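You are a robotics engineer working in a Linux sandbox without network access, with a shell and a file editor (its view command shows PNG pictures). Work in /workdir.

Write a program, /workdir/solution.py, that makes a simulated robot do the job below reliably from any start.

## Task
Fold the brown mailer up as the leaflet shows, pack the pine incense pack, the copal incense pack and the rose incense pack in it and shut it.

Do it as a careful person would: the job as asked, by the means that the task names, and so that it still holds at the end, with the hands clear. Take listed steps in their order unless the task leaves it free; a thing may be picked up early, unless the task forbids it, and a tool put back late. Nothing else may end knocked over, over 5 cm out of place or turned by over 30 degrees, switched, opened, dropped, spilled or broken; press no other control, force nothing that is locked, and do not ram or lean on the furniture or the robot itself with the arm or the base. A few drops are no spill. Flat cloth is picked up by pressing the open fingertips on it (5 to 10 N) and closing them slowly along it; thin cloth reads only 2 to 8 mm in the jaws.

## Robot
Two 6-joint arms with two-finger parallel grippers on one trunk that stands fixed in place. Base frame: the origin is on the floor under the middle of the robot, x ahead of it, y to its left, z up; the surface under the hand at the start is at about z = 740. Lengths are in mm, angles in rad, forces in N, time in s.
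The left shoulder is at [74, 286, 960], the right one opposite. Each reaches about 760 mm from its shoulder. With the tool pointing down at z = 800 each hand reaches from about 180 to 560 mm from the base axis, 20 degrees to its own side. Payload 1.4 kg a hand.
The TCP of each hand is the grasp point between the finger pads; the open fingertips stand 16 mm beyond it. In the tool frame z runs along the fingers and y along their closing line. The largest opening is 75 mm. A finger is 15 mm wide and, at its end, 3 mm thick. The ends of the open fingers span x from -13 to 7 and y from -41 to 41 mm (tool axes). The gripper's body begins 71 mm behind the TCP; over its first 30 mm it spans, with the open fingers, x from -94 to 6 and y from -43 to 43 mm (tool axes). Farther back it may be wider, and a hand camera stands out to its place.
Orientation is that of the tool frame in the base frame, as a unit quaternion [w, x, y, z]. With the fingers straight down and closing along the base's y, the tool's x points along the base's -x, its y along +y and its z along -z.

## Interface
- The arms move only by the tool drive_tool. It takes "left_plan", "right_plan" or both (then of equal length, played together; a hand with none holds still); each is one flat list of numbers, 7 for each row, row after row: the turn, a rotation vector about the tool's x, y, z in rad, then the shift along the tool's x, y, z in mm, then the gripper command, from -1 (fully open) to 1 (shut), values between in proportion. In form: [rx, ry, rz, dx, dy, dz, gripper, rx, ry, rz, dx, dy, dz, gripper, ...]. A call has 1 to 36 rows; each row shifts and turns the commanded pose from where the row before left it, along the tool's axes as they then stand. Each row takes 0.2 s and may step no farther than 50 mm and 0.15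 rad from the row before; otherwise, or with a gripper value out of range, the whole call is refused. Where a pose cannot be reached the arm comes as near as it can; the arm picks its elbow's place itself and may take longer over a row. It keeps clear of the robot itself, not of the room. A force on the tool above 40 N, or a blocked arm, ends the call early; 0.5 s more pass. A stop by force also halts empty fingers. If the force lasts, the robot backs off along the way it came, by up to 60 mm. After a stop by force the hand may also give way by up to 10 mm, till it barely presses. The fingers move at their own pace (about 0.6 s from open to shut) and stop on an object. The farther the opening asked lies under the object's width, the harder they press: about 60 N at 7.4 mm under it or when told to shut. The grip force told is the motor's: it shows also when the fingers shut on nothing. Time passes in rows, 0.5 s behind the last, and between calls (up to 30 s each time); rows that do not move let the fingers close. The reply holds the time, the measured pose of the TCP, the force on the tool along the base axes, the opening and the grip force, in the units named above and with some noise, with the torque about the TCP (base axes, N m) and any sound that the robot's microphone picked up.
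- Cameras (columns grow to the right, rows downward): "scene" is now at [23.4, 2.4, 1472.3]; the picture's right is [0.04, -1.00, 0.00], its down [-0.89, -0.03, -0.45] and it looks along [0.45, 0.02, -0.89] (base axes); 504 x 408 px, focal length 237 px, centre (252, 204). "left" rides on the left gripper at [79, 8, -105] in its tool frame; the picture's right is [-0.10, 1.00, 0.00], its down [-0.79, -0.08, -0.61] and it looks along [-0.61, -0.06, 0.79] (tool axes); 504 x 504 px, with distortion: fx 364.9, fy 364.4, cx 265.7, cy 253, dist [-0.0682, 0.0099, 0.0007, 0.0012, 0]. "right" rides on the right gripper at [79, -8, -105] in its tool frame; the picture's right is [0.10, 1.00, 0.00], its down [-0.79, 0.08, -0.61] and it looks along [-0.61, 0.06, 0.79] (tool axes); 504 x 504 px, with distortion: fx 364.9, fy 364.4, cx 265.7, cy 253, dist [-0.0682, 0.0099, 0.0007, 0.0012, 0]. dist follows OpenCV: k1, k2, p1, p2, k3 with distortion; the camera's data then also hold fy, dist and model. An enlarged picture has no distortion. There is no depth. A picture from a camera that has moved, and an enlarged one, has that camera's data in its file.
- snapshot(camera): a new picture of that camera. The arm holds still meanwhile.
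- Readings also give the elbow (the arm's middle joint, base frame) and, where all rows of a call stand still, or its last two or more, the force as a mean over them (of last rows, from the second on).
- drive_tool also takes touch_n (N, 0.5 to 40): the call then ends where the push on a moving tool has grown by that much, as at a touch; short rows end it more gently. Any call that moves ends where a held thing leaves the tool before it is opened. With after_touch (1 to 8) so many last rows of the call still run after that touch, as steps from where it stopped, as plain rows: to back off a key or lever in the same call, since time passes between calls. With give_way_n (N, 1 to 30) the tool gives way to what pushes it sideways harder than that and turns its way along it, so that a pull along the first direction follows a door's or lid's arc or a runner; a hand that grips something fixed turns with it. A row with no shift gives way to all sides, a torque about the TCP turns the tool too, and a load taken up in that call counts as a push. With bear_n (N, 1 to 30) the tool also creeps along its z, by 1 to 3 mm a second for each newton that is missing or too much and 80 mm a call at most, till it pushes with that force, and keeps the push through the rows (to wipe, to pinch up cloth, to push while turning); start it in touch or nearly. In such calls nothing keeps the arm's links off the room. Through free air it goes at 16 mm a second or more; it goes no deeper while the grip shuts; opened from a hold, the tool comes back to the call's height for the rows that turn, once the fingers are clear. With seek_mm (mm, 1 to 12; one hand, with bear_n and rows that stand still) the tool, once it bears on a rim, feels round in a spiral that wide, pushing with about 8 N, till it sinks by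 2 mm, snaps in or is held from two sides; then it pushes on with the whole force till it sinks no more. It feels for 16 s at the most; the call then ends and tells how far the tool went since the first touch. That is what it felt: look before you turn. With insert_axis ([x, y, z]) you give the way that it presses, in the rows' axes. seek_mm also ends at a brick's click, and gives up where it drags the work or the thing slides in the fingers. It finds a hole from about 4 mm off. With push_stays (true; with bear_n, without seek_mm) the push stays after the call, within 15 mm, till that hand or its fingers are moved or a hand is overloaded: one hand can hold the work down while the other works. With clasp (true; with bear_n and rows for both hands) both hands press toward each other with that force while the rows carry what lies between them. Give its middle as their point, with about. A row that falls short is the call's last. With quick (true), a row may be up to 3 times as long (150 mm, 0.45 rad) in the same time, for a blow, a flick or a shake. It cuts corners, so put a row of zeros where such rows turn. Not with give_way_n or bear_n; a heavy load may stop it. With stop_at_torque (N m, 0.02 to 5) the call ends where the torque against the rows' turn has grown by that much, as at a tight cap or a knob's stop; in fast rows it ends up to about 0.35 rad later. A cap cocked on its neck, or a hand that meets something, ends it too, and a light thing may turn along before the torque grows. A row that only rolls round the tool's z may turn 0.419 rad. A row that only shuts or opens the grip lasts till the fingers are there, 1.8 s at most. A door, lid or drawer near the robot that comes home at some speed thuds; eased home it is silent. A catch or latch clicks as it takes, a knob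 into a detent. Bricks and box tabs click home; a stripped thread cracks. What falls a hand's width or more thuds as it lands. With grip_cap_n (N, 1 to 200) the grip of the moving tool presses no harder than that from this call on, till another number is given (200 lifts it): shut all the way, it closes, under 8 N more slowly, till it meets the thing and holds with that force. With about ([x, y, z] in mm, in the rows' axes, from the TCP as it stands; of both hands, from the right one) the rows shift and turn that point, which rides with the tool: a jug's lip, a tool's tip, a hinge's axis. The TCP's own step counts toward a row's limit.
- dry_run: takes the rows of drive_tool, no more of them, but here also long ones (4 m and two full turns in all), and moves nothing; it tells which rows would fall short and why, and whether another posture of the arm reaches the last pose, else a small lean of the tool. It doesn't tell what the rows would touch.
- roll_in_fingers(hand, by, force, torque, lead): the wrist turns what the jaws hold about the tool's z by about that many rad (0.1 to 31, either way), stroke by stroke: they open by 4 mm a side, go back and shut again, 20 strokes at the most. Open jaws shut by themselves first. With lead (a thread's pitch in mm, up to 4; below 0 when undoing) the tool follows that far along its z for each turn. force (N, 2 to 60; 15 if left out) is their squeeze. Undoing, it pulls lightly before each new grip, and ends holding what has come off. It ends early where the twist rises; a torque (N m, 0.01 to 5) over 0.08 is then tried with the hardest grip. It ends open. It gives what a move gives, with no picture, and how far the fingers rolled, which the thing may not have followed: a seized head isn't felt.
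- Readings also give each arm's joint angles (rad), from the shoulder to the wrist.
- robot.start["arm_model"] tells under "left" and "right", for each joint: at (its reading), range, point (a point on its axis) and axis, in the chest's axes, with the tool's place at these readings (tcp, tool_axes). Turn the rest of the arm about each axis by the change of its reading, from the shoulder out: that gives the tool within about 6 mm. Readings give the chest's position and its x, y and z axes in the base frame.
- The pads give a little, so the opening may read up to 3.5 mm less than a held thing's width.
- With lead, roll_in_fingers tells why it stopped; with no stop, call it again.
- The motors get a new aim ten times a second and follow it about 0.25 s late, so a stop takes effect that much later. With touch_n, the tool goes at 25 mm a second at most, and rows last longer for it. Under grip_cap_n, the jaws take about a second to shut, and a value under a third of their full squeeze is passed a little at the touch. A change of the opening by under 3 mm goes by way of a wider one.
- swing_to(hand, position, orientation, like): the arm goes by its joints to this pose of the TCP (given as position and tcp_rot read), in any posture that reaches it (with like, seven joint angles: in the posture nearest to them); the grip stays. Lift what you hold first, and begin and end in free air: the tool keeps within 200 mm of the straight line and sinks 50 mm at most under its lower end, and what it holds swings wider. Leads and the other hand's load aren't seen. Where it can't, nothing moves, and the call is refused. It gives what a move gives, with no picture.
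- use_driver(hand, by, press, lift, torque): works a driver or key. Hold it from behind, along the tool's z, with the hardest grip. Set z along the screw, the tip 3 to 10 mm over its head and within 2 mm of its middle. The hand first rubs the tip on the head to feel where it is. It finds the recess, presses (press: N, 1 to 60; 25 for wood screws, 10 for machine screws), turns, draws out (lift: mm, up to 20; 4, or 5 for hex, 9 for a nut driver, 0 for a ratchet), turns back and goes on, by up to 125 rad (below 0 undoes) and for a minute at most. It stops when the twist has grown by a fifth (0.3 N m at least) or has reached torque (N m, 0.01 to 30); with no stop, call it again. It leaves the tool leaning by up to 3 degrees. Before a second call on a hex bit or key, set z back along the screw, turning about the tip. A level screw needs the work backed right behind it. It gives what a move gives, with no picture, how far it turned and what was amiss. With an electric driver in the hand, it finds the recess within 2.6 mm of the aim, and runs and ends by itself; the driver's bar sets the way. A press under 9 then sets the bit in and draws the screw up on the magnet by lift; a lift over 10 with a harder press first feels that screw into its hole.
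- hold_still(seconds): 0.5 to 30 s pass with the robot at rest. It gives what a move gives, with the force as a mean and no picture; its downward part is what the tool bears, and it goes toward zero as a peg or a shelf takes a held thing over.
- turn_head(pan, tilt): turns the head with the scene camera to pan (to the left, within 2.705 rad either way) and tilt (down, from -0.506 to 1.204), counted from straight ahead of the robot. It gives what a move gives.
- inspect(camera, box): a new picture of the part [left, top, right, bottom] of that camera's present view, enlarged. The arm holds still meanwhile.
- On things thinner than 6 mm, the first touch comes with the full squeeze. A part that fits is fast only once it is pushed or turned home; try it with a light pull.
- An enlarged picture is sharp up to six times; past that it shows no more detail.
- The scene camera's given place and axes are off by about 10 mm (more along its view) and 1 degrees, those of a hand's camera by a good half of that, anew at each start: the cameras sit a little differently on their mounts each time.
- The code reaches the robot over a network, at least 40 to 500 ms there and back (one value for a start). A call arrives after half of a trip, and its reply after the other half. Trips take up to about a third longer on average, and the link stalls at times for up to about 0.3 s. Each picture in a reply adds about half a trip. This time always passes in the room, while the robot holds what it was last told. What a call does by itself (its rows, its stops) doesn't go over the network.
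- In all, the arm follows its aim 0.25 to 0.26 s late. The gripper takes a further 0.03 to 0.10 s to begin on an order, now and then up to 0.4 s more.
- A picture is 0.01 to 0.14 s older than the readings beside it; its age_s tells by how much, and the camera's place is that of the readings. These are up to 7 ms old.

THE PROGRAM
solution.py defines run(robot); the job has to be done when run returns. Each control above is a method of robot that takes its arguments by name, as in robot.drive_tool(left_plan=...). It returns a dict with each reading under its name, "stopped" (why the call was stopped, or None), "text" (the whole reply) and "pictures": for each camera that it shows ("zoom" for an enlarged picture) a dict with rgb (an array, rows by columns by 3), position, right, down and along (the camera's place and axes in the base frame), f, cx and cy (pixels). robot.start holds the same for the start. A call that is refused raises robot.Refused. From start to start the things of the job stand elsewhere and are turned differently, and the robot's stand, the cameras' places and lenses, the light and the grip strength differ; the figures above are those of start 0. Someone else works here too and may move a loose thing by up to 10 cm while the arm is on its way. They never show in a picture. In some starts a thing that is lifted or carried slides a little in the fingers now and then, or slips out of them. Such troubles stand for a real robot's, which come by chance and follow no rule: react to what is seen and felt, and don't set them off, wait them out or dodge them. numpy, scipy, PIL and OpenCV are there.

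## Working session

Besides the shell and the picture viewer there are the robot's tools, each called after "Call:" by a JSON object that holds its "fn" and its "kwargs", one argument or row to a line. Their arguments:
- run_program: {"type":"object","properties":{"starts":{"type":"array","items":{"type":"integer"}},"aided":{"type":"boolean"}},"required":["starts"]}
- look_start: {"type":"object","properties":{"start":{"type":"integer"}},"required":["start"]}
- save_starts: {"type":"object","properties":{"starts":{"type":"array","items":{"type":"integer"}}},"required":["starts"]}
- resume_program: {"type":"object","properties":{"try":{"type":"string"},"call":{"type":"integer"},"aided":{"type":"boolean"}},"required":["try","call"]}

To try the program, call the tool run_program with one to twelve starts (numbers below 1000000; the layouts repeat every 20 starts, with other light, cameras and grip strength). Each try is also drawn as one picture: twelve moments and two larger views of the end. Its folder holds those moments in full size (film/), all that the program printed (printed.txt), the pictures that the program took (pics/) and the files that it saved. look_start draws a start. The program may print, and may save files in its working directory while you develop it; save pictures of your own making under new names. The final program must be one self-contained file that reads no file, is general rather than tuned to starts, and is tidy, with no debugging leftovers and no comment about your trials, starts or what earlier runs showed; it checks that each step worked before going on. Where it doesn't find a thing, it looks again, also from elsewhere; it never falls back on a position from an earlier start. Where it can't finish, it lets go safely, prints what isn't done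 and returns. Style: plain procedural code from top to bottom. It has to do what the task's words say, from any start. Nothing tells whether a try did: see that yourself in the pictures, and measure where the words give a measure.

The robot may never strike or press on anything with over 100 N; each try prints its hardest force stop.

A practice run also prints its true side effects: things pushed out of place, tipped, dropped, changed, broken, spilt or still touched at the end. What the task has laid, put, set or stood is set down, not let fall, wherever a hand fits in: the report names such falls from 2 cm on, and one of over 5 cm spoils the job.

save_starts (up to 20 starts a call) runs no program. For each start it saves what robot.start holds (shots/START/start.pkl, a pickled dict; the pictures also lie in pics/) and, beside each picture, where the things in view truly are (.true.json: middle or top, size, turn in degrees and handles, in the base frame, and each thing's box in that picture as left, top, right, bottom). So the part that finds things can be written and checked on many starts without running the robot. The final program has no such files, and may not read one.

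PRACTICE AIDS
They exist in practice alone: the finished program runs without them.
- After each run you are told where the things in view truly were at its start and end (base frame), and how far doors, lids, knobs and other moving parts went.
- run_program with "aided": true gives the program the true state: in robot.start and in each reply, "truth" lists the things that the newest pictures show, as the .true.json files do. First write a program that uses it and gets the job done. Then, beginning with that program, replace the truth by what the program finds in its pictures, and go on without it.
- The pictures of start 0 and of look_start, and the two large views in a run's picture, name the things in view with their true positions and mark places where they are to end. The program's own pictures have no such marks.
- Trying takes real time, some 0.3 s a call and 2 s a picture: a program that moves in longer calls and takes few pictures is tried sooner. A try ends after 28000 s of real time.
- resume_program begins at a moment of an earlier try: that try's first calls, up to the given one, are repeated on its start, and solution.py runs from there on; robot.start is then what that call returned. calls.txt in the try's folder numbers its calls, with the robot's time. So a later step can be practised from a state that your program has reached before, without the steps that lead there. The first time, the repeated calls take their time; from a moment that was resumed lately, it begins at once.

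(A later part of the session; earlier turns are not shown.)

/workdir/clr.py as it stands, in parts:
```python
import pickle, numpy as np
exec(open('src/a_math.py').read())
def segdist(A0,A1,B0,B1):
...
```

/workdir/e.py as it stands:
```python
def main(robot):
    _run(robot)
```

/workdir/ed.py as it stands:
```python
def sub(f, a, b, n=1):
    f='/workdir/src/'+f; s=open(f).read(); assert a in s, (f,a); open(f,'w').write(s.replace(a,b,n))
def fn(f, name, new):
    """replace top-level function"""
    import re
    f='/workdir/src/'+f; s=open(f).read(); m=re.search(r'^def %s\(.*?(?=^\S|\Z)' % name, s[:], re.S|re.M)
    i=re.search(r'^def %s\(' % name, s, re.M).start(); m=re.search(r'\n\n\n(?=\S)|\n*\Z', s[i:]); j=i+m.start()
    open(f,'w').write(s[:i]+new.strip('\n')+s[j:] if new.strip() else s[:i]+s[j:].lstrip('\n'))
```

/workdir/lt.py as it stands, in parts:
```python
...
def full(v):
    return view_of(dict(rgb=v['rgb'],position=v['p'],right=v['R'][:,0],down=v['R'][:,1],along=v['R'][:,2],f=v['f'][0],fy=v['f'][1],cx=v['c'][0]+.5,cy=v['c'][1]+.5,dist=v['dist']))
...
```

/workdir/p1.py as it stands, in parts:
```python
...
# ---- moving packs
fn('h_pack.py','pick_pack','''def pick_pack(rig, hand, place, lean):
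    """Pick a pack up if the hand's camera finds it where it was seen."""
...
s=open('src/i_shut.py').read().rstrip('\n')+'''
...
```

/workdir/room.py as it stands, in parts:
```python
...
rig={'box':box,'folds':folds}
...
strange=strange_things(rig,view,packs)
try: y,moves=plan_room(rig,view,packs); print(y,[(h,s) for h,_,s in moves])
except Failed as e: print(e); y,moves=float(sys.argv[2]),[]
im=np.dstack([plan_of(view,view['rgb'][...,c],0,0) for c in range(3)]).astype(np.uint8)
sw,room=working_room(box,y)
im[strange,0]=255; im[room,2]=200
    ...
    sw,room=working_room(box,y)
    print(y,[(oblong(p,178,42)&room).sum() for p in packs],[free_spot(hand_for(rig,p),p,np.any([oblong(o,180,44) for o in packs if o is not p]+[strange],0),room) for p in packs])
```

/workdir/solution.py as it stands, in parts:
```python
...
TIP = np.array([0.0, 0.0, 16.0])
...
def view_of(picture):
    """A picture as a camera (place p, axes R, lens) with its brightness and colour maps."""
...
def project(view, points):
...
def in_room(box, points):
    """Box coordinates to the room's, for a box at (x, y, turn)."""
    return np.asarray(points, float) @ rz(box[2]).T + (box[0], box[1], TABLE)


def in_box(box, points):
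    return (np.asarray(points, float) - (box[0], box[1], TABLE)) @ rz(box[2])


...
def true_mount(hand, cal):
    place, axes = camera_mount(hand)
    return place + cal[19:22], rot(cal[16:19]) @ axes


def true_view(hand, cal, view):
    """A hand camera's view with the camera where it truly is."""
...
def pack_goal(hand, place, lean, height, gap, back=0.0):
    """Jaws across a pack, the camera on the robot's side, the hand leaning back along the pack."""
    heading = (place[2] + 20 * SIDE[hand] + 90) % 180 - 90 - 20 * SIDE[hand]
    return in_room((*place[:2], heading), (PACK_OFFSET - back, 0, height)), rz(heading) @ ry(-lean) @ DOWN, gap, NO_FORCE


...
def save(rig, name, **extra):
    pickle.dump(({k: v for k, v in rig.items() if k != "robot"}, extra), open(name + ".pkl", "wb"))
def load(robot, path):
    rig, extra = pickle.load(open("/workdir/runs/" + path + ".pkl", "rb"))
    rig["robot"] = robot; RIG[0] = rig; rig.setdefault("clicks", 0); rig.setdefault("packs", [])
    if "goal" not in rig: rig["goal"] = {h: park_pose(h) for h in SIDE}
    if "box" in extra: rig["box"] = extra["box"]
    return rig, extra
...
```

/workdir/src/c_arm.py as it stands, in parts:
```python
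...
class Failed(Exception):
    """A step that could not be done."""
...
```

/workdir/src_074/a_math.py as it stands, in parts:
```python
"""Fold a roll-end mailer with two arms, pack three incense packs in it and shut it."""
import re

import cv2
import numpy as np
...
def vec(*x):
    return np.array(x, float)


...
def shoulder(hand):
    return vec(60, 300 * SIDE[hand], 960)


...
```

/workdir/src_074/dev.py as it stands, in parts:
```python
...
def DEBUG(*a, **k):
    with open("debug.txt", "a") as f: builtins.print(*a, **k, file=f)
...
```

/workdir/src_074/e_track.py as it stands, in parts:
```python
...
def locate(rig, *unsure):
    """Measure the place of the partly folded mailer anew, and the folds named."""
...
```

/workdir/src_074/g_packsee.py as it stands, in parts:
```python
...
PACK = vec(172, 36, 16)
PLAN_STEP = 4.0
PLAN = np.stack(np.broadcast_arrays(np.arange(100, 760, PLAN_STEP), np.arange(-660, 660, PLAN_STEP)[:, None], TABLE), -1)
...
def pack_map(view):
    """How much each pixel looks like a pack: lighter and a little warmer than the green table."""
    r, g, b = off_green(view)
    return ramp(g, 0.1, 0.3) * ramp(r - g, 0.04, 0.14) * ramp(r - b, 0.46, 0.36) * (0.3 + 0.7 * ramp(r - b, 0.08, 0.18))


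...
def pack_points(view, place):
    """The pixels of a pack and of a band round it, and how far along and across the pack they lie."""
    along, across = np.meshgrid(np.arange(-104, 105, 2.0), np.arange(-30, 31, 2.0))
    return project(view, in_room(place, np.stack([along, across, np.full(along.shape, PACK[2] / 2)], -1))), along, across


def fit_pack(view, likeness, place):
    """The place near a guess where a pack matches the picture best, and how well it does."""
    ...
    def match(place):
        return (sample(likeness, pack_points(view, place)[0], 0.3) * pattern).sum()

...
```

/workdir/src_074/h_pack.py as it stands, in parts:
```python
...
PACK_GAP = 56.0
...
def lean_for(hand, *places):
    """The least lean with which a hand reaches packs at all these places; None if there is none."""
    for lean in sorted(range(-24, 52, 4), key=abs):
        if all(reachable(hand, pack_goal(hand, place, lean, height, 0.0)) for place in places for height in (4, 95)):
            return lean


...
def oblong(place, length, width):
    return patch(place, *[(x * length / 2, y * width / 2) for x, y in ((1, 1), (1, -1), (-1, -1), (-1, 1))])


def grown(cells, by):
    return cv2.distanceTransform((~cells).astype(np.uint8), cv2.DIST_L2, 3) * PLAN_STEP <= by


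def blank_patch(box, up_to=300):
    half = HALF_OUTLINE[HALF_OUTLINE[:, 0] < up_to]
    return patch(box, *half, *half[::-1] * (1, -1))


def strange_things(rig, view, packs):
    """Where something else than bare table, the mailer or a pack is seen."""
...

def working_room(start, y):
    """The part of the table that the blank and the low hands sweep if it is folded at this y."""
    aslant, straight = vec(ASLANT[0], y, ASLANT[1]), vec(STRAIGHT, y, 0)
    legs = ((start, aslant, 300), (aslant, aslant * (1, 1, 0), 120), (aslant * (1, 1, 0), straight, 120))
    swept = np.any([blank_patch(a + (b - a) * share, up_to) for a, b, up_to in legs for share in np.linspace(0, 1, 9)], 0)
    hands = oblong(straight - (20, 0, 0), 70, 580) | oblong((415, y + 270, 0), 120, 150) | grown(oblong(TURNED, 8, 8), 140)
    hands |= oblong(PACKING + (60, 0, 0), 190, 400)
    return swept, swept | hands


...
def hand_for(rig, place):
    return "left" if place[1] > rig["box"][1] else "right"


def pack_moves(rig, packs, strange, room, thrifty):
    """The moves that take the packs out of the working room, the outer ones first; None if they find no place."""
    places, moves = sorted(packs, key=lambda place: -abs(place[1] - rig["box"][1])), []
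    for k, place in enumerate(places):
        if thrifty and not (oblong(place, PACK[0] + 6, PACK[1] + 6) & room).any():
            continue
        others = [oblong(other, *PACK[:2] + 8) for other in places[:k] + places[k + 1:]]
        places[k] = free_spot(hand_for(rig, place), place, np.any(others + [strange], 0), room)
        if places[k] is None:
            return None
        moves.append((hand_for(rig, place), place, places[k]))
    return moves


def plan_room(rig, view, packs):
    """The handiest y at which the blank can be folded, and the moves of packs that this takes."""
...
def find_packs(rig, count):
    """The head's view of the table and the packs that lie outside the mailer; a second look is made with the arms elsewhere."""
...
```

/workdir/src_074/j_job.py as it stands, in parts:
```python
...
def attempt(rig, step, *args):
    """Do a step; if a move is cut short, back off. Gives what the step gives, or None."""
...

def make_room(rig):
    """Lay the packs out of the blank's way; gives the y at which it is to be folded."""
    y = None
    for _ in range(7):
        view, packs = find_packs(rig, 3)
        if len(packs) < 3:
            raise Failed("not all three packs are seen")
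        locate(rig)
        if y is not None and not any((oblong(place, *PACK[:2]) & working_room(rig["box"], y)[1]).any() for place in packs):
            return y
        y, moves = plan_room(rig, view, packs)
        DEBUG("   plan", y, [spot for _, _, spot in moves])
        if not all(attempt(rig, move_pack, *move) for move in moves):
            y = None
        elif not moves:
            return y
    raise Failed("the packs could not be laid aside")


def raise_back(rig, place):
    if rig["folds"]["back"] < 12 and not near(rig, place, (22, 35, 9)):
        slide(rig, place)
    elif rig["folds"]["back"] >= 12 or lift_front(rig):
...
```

View /workdir/tmp_room.png

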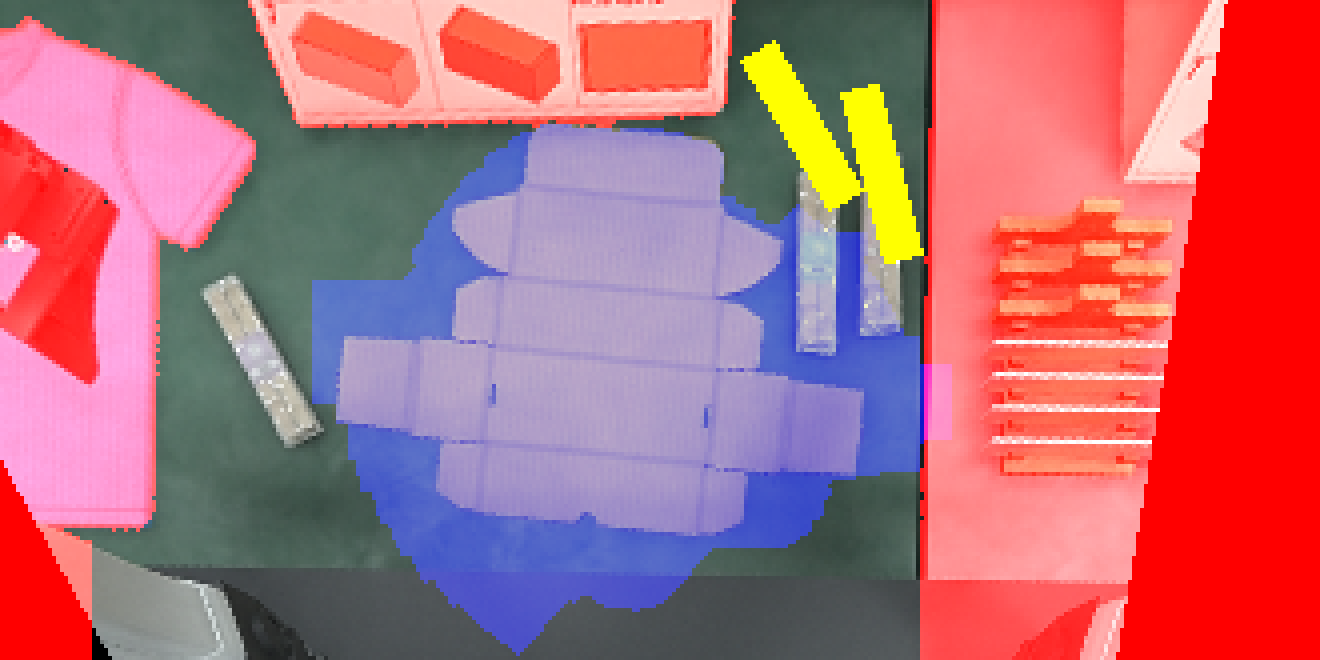

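```bash
cd /workdir && ls *.py shots | tr '\n' ' '; grep -l plan_room *.py; python3 - <<'EOF'
from ed import *
fn('h_pack.py','free_spot','''def free_spots(hand, place, taken, room):
    """Where to lay a pack, for each of some headings: far from the working room, clear of what is taken, within easy reach."""
    clear = cv2.distanceTransform((~room).astype(np.uint8), cv2.DIST_L2, 3) * PLAN_STEP
    away = np.linalg.norm((PLAN - shoulder(hand))[..., :2], axis=-1)
    far = np.linalg.norm(PLAN[..., :2] - place[:2], axis=-1)
    middle, spots = PLAN[30, 30], []
    for heading in (0, -15, 15, -30, 30):
        body = oblong((*middle[:2], heading), PACK[0] + 4, PACK[1] + 4)[:61, :61].astype(np.uint8)
        jaws = body | oblong((*middle[:2], heading), 60, PACK_GAP + 14)[:61, :61]
        margin = cv2.erode(clear, body)
        cost = 0.8 * np.maximum(away - 495, 0) + 0.5 * np.maximum(290 - PLAN[..., 0], 0) + 0.03 * far + 0.2 * abs(heading) - np.minimum(margin, 70)
        cost[(margin < 8) | (cv2.dilate(taken.astype(np.uint8), jaws) > 0) | (PLAN[..., 0] < 230) | (away > 600)] = np.inf
        best = ((cost.flat[k], vec(*PLAN.reshape(-1, 3)[k, :2], heading)) for k in np.argsort(cost, None)[:12] if cost.flat[k] < np.inf)
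        spots += islice((spot for spot in best if lean_for(hand, place, spot[1]) is not None), 1)
    return [spot for _, spot in sorted(spots, key=lambda spot: spot[0])]
''')
fn('h_pack.py','pack_moves','''def pack_moves(rig, packs, taken, room, thrifty):
    """The moves that take the packs out of the working room, in their order; None if they find no place."""
    if not packs:
        return []
    place, hand = packs[0], hand_for(rig, packs[0])
    if thrifty and not (oblong(place, PACK[0] + 6, PACK[1] + 6) & room).any():
        return pack_moves(rig, packs[1:], taken | oblong(place, *PACK[:2] + 8), room, thrifty)
    for spot in free_spots(hand, place, np.any([taken] + [oblong(other, *PACK[:2] + 8) for other in packs[1:]], 0), room):
        later = pack_moves(rig, packs[1:], taken | oblong(spot, *PACK[:2] + 8), room, thrifty)
        if later is not None:
            return [(hand, place, spot)] + later
''')
fn('h_pack.py','plan_room','''def plan_room(rig, view, packs, slack):
    """The handiest y at which the blank can be folded, and the moves of packs that this takes; None if there is none."""
    strange, plans = strange_things(rig, view, packs), []
    packs = sorted(packs, key=lambda place: (place[1] > rig["box"][1], -abs(place[1] - rig["box"][1])))
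    for y in np.arange(-80, 71, 10.0):
        swept, room = working_room(rig["box"], y, slack)
        trouble = 0.25 * abs(y - np.clip(rig["box"][1] + 20, -40, 20)) + (swept & strange & ~grown(blank_patch(rig["box"]), 12)).sum()
        for thrifty in (True, False):
            moves = pack_moves(rig, packs, strange, room, thrifty)
            if moves is not None:
                plans.append((trouble + sum(8 + 3 * max(abs(lean_for(hand, spot)) - 12, 0) for hand, _, spot in moves), y, moves))
    return min(plans, key=lambda plan: plan[0])[1:] if plans else None
''')
sub('h_pack.py','def working_room(start, y):\n    """The part of the table that the blank and the low hands sweep if it is folded at this y."""','def working_room(start, y, slack):\n    """The part of the table that the blank sweeps if it is folded at this y; with the low hands\' part, less some slack."""')
sub('h_pack.py','return swept, swept | hands','return swept, swept | ~grown(~hands, slack)')
sub('a_math.py','import re\n','import re\nfrom itertools import islice\n')
fn('j_job.py','make_room','''def make_room(rig):
    """Lay the packs out of the blank's way; gives the y at which it is to be folded."""
    y, slack = None, 0
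    for _ in range(9):
        view, packs = find_packs(rig, 3)
        if len(packs) < 3:
            raise Failed("not all three packs are seen")
        locate(rig)
        if y is not None and not any((oblong(place, *PACK[:2]) & working_room(rig["box"], y, slack + 4)[1]).any() for place in packs):
            return y
        plan = plan_room(rig, view, packs, slack)
        if plan is None:
            y, slack = None, slack + 12
            continue
        y, moves = plan
        DEBUG("   plan", y, slack, [spot for _, _, spot in moves])
        if not all(attempt(rig, move_pack, *move) for move in moves):
            y = None
        elif not moves:
            return y
    raise Failed("the packs could not be laid aside")
''')
EOF
sed -i 's/plan_room(rig,view,packs)/plan_room(rig,view,packs,0)/; s/working_room(box,y)/working_room(box,y,0)/' room.py; ./mk.sh e.py; for s in 100 101 103 105 106 108 109 110; do /usr/bin/time -f %U python3 room.py 074_start$s 40 2>&1 | tail -2; grep "plan" runs/074_start$s/debug.txt; done
```

```text
cal0.py clr.py clrfit.py cog.py col.py e.py e_lid.py ed.py ef.py fake.py fk2.py geo.py hs.py k0.py kin.py kp.py lg.py lt.py mont.py ov.py p1.py pk.py pk2.py pl.py plan.py pm.py ps.py rect.py room.py solution.py t.py t5.py t6.py t7.py tab.py tipdbg.py tipdbg2.py vis0.py vt.py  shots: 0 1 10 11 12 13 14 15 16 17 18 19 2 3 4 5 6 7 8 9 pl.py
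room.py
solution.py
bash: line 417: /usr/bin/time: No such file or directory
   plan -10.0 [array([292., 360.,  15.]), array([ 556., -320.,    0.])]
bash: line 417: /usr/bin/time: No such file or directory
FAILED there is no room to fold the mailer ([], ['fold_walls:1910', 'make_room:1859', 'plan_room:1582'])
bash: line 417: /usr/bin/time: No such file or directory
   plan 0.0 [array([312., 412.,   0.]), array([ 572., -256.,   30.])]
bash: line 417: /usr/bin/time: No such file or directory
   plan 50.0 [array([ 520., -272.,    0.]), array([288., 396.,  30.]), array([ 320., -272.,    0.])]
bash: line 417: /usr/bin/time: No such file or directory
   plan 0.0 [array([ 584., -224.,   15.]), array([ 632., -144.,   30.])]
bash: line 417: /usr/bin/time: No such file or directory
   plan 50.0 [array([284., 392.,  30.]), array([ 340., -276.,    0.])]
bash: line 417: /usr/bin/time: No such file or directory
   plan -70.0 [array([248., 288.,  30.]), array([ 552., -388.,    0.]), array([ 564., -324.,    0.])]
bash: line 417: /usr/bin/time: No such file or directory
   plan -60.0 [array([292., 308.,  15.]), array([ 560., -372.,    0.]), array([ 556., -300.,   15.])]
```

```bash
cd /workdir && cat pl.py; for s in 100 101 103 105 106 108 109 110; do python3 room.py 074_start$s 40 2>&1 | tail -1; done
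```

```text
import runpy,pickle,time,sys,numpy as np,cv2,json
from PIL import Image
G=runpy.run_path('solution.py'); g=G['run'].__globals__; globals().update({k:v for k,v in g.items() if not k.startswith('__')})
def loadpic(f):
    d=json.load(open(f[:-4]+'.json')); d['rgb']=np.array(Image.open(f).convert('RGB')); return d
ims=[]
for s in (1,2,3,4,5,6,7,9,12,13,14,17):
    v=view_of(loadpic(f'runs/031_start{s}/pics/002_scene.png'))
    st=pickle.load(open(f'shots/{s}/start.pkl','rb')); key="%.1f_%.1f_%.1f" % tuple(st["pictures"]["scene"]["position"])
    old,_=pickle.load(open('state/cal_'+key+'.pkl','rb')); v=shifted(v,old['scene'])
    sh=(old['cal']['left'][13:15]+old['cal']['right'][13:15])/2; v['p']=v['p']-(*sh,0); box=old['box']-(*sh,0)
    rig={'box':box,'folds':dict(FLAT)}; t0=time.time()
    packs=packs_in(v)[:3]
    try: y,moves=plan_room(rig,v,packs)
    except Failed: y,moves=box[1],[]; print('FAILED')
    print(s,box,'y %.0f'%y,[(h[0],b,lean_for(h,a,b),lean_for(h,b)) for h,a,b in moves],'%.1fs'%(time.time()-t0))
    px=project(v,PLAN).astype(np.float32); im=cv2.remap(v['rgb'],px[...,0],px[...,1],cv2.INTER_LINEAR).astype(float)
    im[strange_things(rig,v,packs)]*=(1,.5,.5); sw,room=working_room(box,y); im[room]=im[room]*.7+(0,0,70)
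    for h,a,b in moves: m=oblong(b,172,36); im[m]=im[m]*.4+(150,150,0)
    im=cv2.resize(im.clip(0,255).astype(np.uint8).transpose(1,0,2)[::-1,::-1],None,fx=1.6,fy=1.6); cv2.putText(im,str(s),(5,15),0,.5,(255,255,0),1); ims.append(im)
Image.fromarray(np.vstack([np.hstack(ims[i:i+3]) for i in range(0,12,3)])).save('pics/a.png')
-10.0 [('right', array([ 556., -320.,    0.])), ('left', array([292., 360.,  15.]))]
20.0 [('right', array([ 596., -220.,   15.])), ('right', array([ 632., -144.,   15.]))]
0.0 [('right', array([ 572., -256.,   30.])), ('left', array([312., 412.,   0.]))]
50.0 [('right', array([ 520., -272.,    0.])), ('right', array([ 320., -272.,    0.])), ('left', array([288., 396.,  30.]))]
0.0 [('right', array([ 584., -224.,   15.])), ('right', array([ 632., -144.,   30.]))]
50.0 [('right', array([ 340., -276.,    0.])), ('left', array([284., 392.,  30.]))]
0.0 [('right', array([ 540., -384.,    0.])), ('right', array([ 548., -324.,    0.])), ('left', array([248., 288.,  30.]))]
-60.0 [('right', array([ 560., -372.,    0.])), ('right', array([ 556., -300.,   15.])), ('left', array([292., 308.,  15.]))]
```

```bash
cd /workdir && python3 - <<'EOF'
from ed import *
fn('g_packsee.py','pack_points','''def pack_points(view, place):
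    """The pixels of a pack and of a band round it, and how far along and across the pack they lie.

    Its outline is made by the top edges on the sides away from the camera, and by the bottom edges on the others."""
    along, across = np.meshgrid(np.arange(-104, 105, 2.0), np.arange(-30, 31, 2.0))
    eye = in_box(place, view["p"])
    away = np.where(abs(along) - abs(across) > (PACK[0] - PACK[1]) / 2, along * (along - eye[0]), across * (across - eye[1])) > 0
    return project(view, in_room(place, np.stack([along, across, PACK[2] * away], -1))), along, across
''')
EOF
./mk.sh e.py; cat > pk3.py <<'EOF'
import sys,pickle,glob,json,re,numpy as np,cv2
from PIL import Image
import solution as S
from solution import *
S.DEBUG=lambda *a,**k:None
def pic(f):
    d=json.load(open(f)); d['rgb']=np.array(Image.open(f[:-5]+'.png').convert('RGB')); return view_of(d)
new=S.pack_points
def old(view, place):
    along, across = np.meshgrid(np.arange(-104, 105, 2.0), np.arange(-30, 31, 2.0))
    return project(view, in_room(place, np.stack([along, across, np.full(along.shape, PACK[2] / 2)], -1))), along, across
tiles=[]
for run in sys.argv[1:]:
    rig,_=pickle.load(open(sorted(glob.glob(f'runs/{run}/s[0-9]*.pkl'))[0],'rb'))
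    ev=[l for l in open(f'runs/{run}/debug.txt') if l.startswith(('   pack [','   in hand'))]
    fs=[f for f in sorted(glob.glob(f'runs/{run}/pics/*.json')) if f.endswith(('left.json','right.json'))][-len(ev):]
    for l,f in zip(ev,fs):
        hand='left' if 'left' in f else 'right'; v=pic(f)
        if l.startswith('   pack'):
            m=re.match(r'   pack \[(.*?)\] (\S+)',l); place=np.array(m.group(1).split(),float); lean=float(m.group(2)); v=true_view(hand,rig['cal'][hand],v); p0=place
        else:
            tip,R,_,_=pack_goal(hand,vec(0,0,0),lean,4,0.); a,ax=true_mount(hand,rig['cal'][hand]); v=dict(v,p=tip+R@(a-TIP),R=R@ax); p0=vec(0,0,0)
        out=[]
        for fn_ in (old,new):
            S.pack_points=fn_; seen,mt=fit_pack(v,pack_map(v),p0); out.append('%s %.2f'%(np.r_[in_box(p0,(*seen[:2],0))[:2],seen[2]-p0[2]],mt))
        print(run[-3:],hand[0],l[3:10],lean,*out)
        if l.startswith('   in hand'):
            im=v['rgb'].copy()
            for z,c in ((0,(0,0,255)),(16,(255,0,0))): cv2.polylines(im,[project(v,in_room(seen,[(86,18,z),(86,-18,z),(-40,-18,z),(-40,18,z)])).round().astype(np.int32)],True,c,1)
            tiles.append(im[:400,150:400])
Image.fromarray(np.vstack([np.hstack(tiles[i:i+6]) for i in (0,6)])).save('tmp_pk.png')
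EOF
python3 pk3.py 074_start100 074_start103 074_start106 074_start109
```

```text
100 l pack [2 0.0 [ 1.9 -1.2  0. ] 0.77 [-0.4 -0.8 -0.5] 0.76
100 r pack [  12.0 [ 4.5 -0.  -0.3] 0.67 [-2.2 -0.4  0. ] 0.68
100 l pack [2 0.0 [ 1.5 -0.8 -0.6] 0.75 [-0.7 -0.5 -0.8] 0.75
100 l pack [2 0.0 [ 1.2 -1.1 -0.3] 0.75 [-0.4 -0.4 -0.5] 0.76
100 l in hand 0.0 [14.   0.  -0.8] 0.66 [ 6.7  0.3 -0.2] 0.63
100 r pack [  8.0 [3.6 0.  0. ] 0.66 [-0.8 -0.   0. ] 0.66
100 r in hand 8.0 [13.7 -0.3  0. ] 0.58 [-0.1 -1.   0.4] 0.55
100 r pack [  0.0 [4.3 0.  0.5] 0.74 [1.2 0.3 0.6] 0.74
100 r in hand 0.0 [10.6  0.3 -0.2] 0.75 [-0.8  0.  -0.5] 0.71
103 l pack [4 0.0 [ 0.8 -1.5  0. ] 0.79 [-1.1 -1.8  0. ] 0.80
103 r pack [  16.0 [ 4.   1.9 -0.5] 0.67 [-0.8  1.5 -0.2] 0.67
103 l pack [3 0.0 [ 1.5 -1.2  0.5] 0.76 [-0.4 -0.7  0. ] 0.76
103 l in hand 0.0 [11.  -1.1  0.3] 0.67 [0.  0.3 0.2] 0.65
103 r pack [  12.0 [ 3.6  3.3 -0.8] 0.65 [-1.3  2.7 -0.6] 0.67
103 r in hand 12.0 [12.2  0.  -0.5] 0.60 [-3.3 -1.   0.2] 0.57
103 r pack [  0.0 [0.4 3.  0. ] 0.78 [-1.9  3.   0. ] 0.79
103 r in hand 0.0 [14.3  0.  -0.2] 0.77 [20.3 -0.4  0.2] 0.73
106 r pack [  16.0 [4.6 2.7 0. ] 0.84 [-1.5  2.2  0. ] 0.84
106 r pack [  32.0 [ 7.6 -0.  -0.5] 0.60 [21.8 -1.1  0. ] 0.57
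106 l pack [3 0.0 [ 2.5 -3.   0. ] 0.79 [ 0.8 -3.3  0. ] 0.82
106 l in hand 0.0 [ 9.9 -0.3  0. ] 0.70 [-1.5  0.   0.6] 0.65
106 r pack [  32.0 [10.7  5.2  0.2] 0.67 [-0.4  3.4  0. ] 0.64
106 r in hand 32.0 [-0.1  0.8  0.5] 0.53 [-6.3 -1.4  1. ] 0.62
106 r pack [  16.0 [4.1 4.9 0. ] 0.81 [-0.8  4.1  0.2] 0.85
106 r in hand 16.0 [15.1  1.5  1. ] 0.75 [-0.4  0.   0.5] 0.74
109 l pack [2 -12.0 [-9.3 -0.4  0. ] 0.81 [-12.1  -0.3   0. ] 0.82
109 r pack [  12.0 [4.7 4.2 0. ] 0.83 [-1.1  3.7  0.5] 0.86
109 r pack [  12.0 [ 5.5  2.3 -0.5] 0.66 [ 0.7  1.2 -0.2] 0.68
109 l pack [2 -8.0 [-7.3  0.3 -0.8] 0.82 [-11.7   0.1  -0.6] 0.83
109 l in hand -8.0 [ 1.4 -0.4  0.2] 0.66 [13.5  0.   0.6] 0.64
109 r pack [  16.0 [5.9 2.7 0. ] 0.67 [0.  1.2 0. ] 0.67
109 r in hand 16.0 [10.8 -0.3 -0.5] 0.64 [-6.7 -0.7 -0.5] 0.62
109 r pack [  12.0 [7.2 4.5 0. ] 0.83 [-0.   3.4  0. ] 0.86
109 r in hand 12.0 [-1.2  0.4  0. ] 0.78 [-15.2  -0.7  -0.5] 0.72
```

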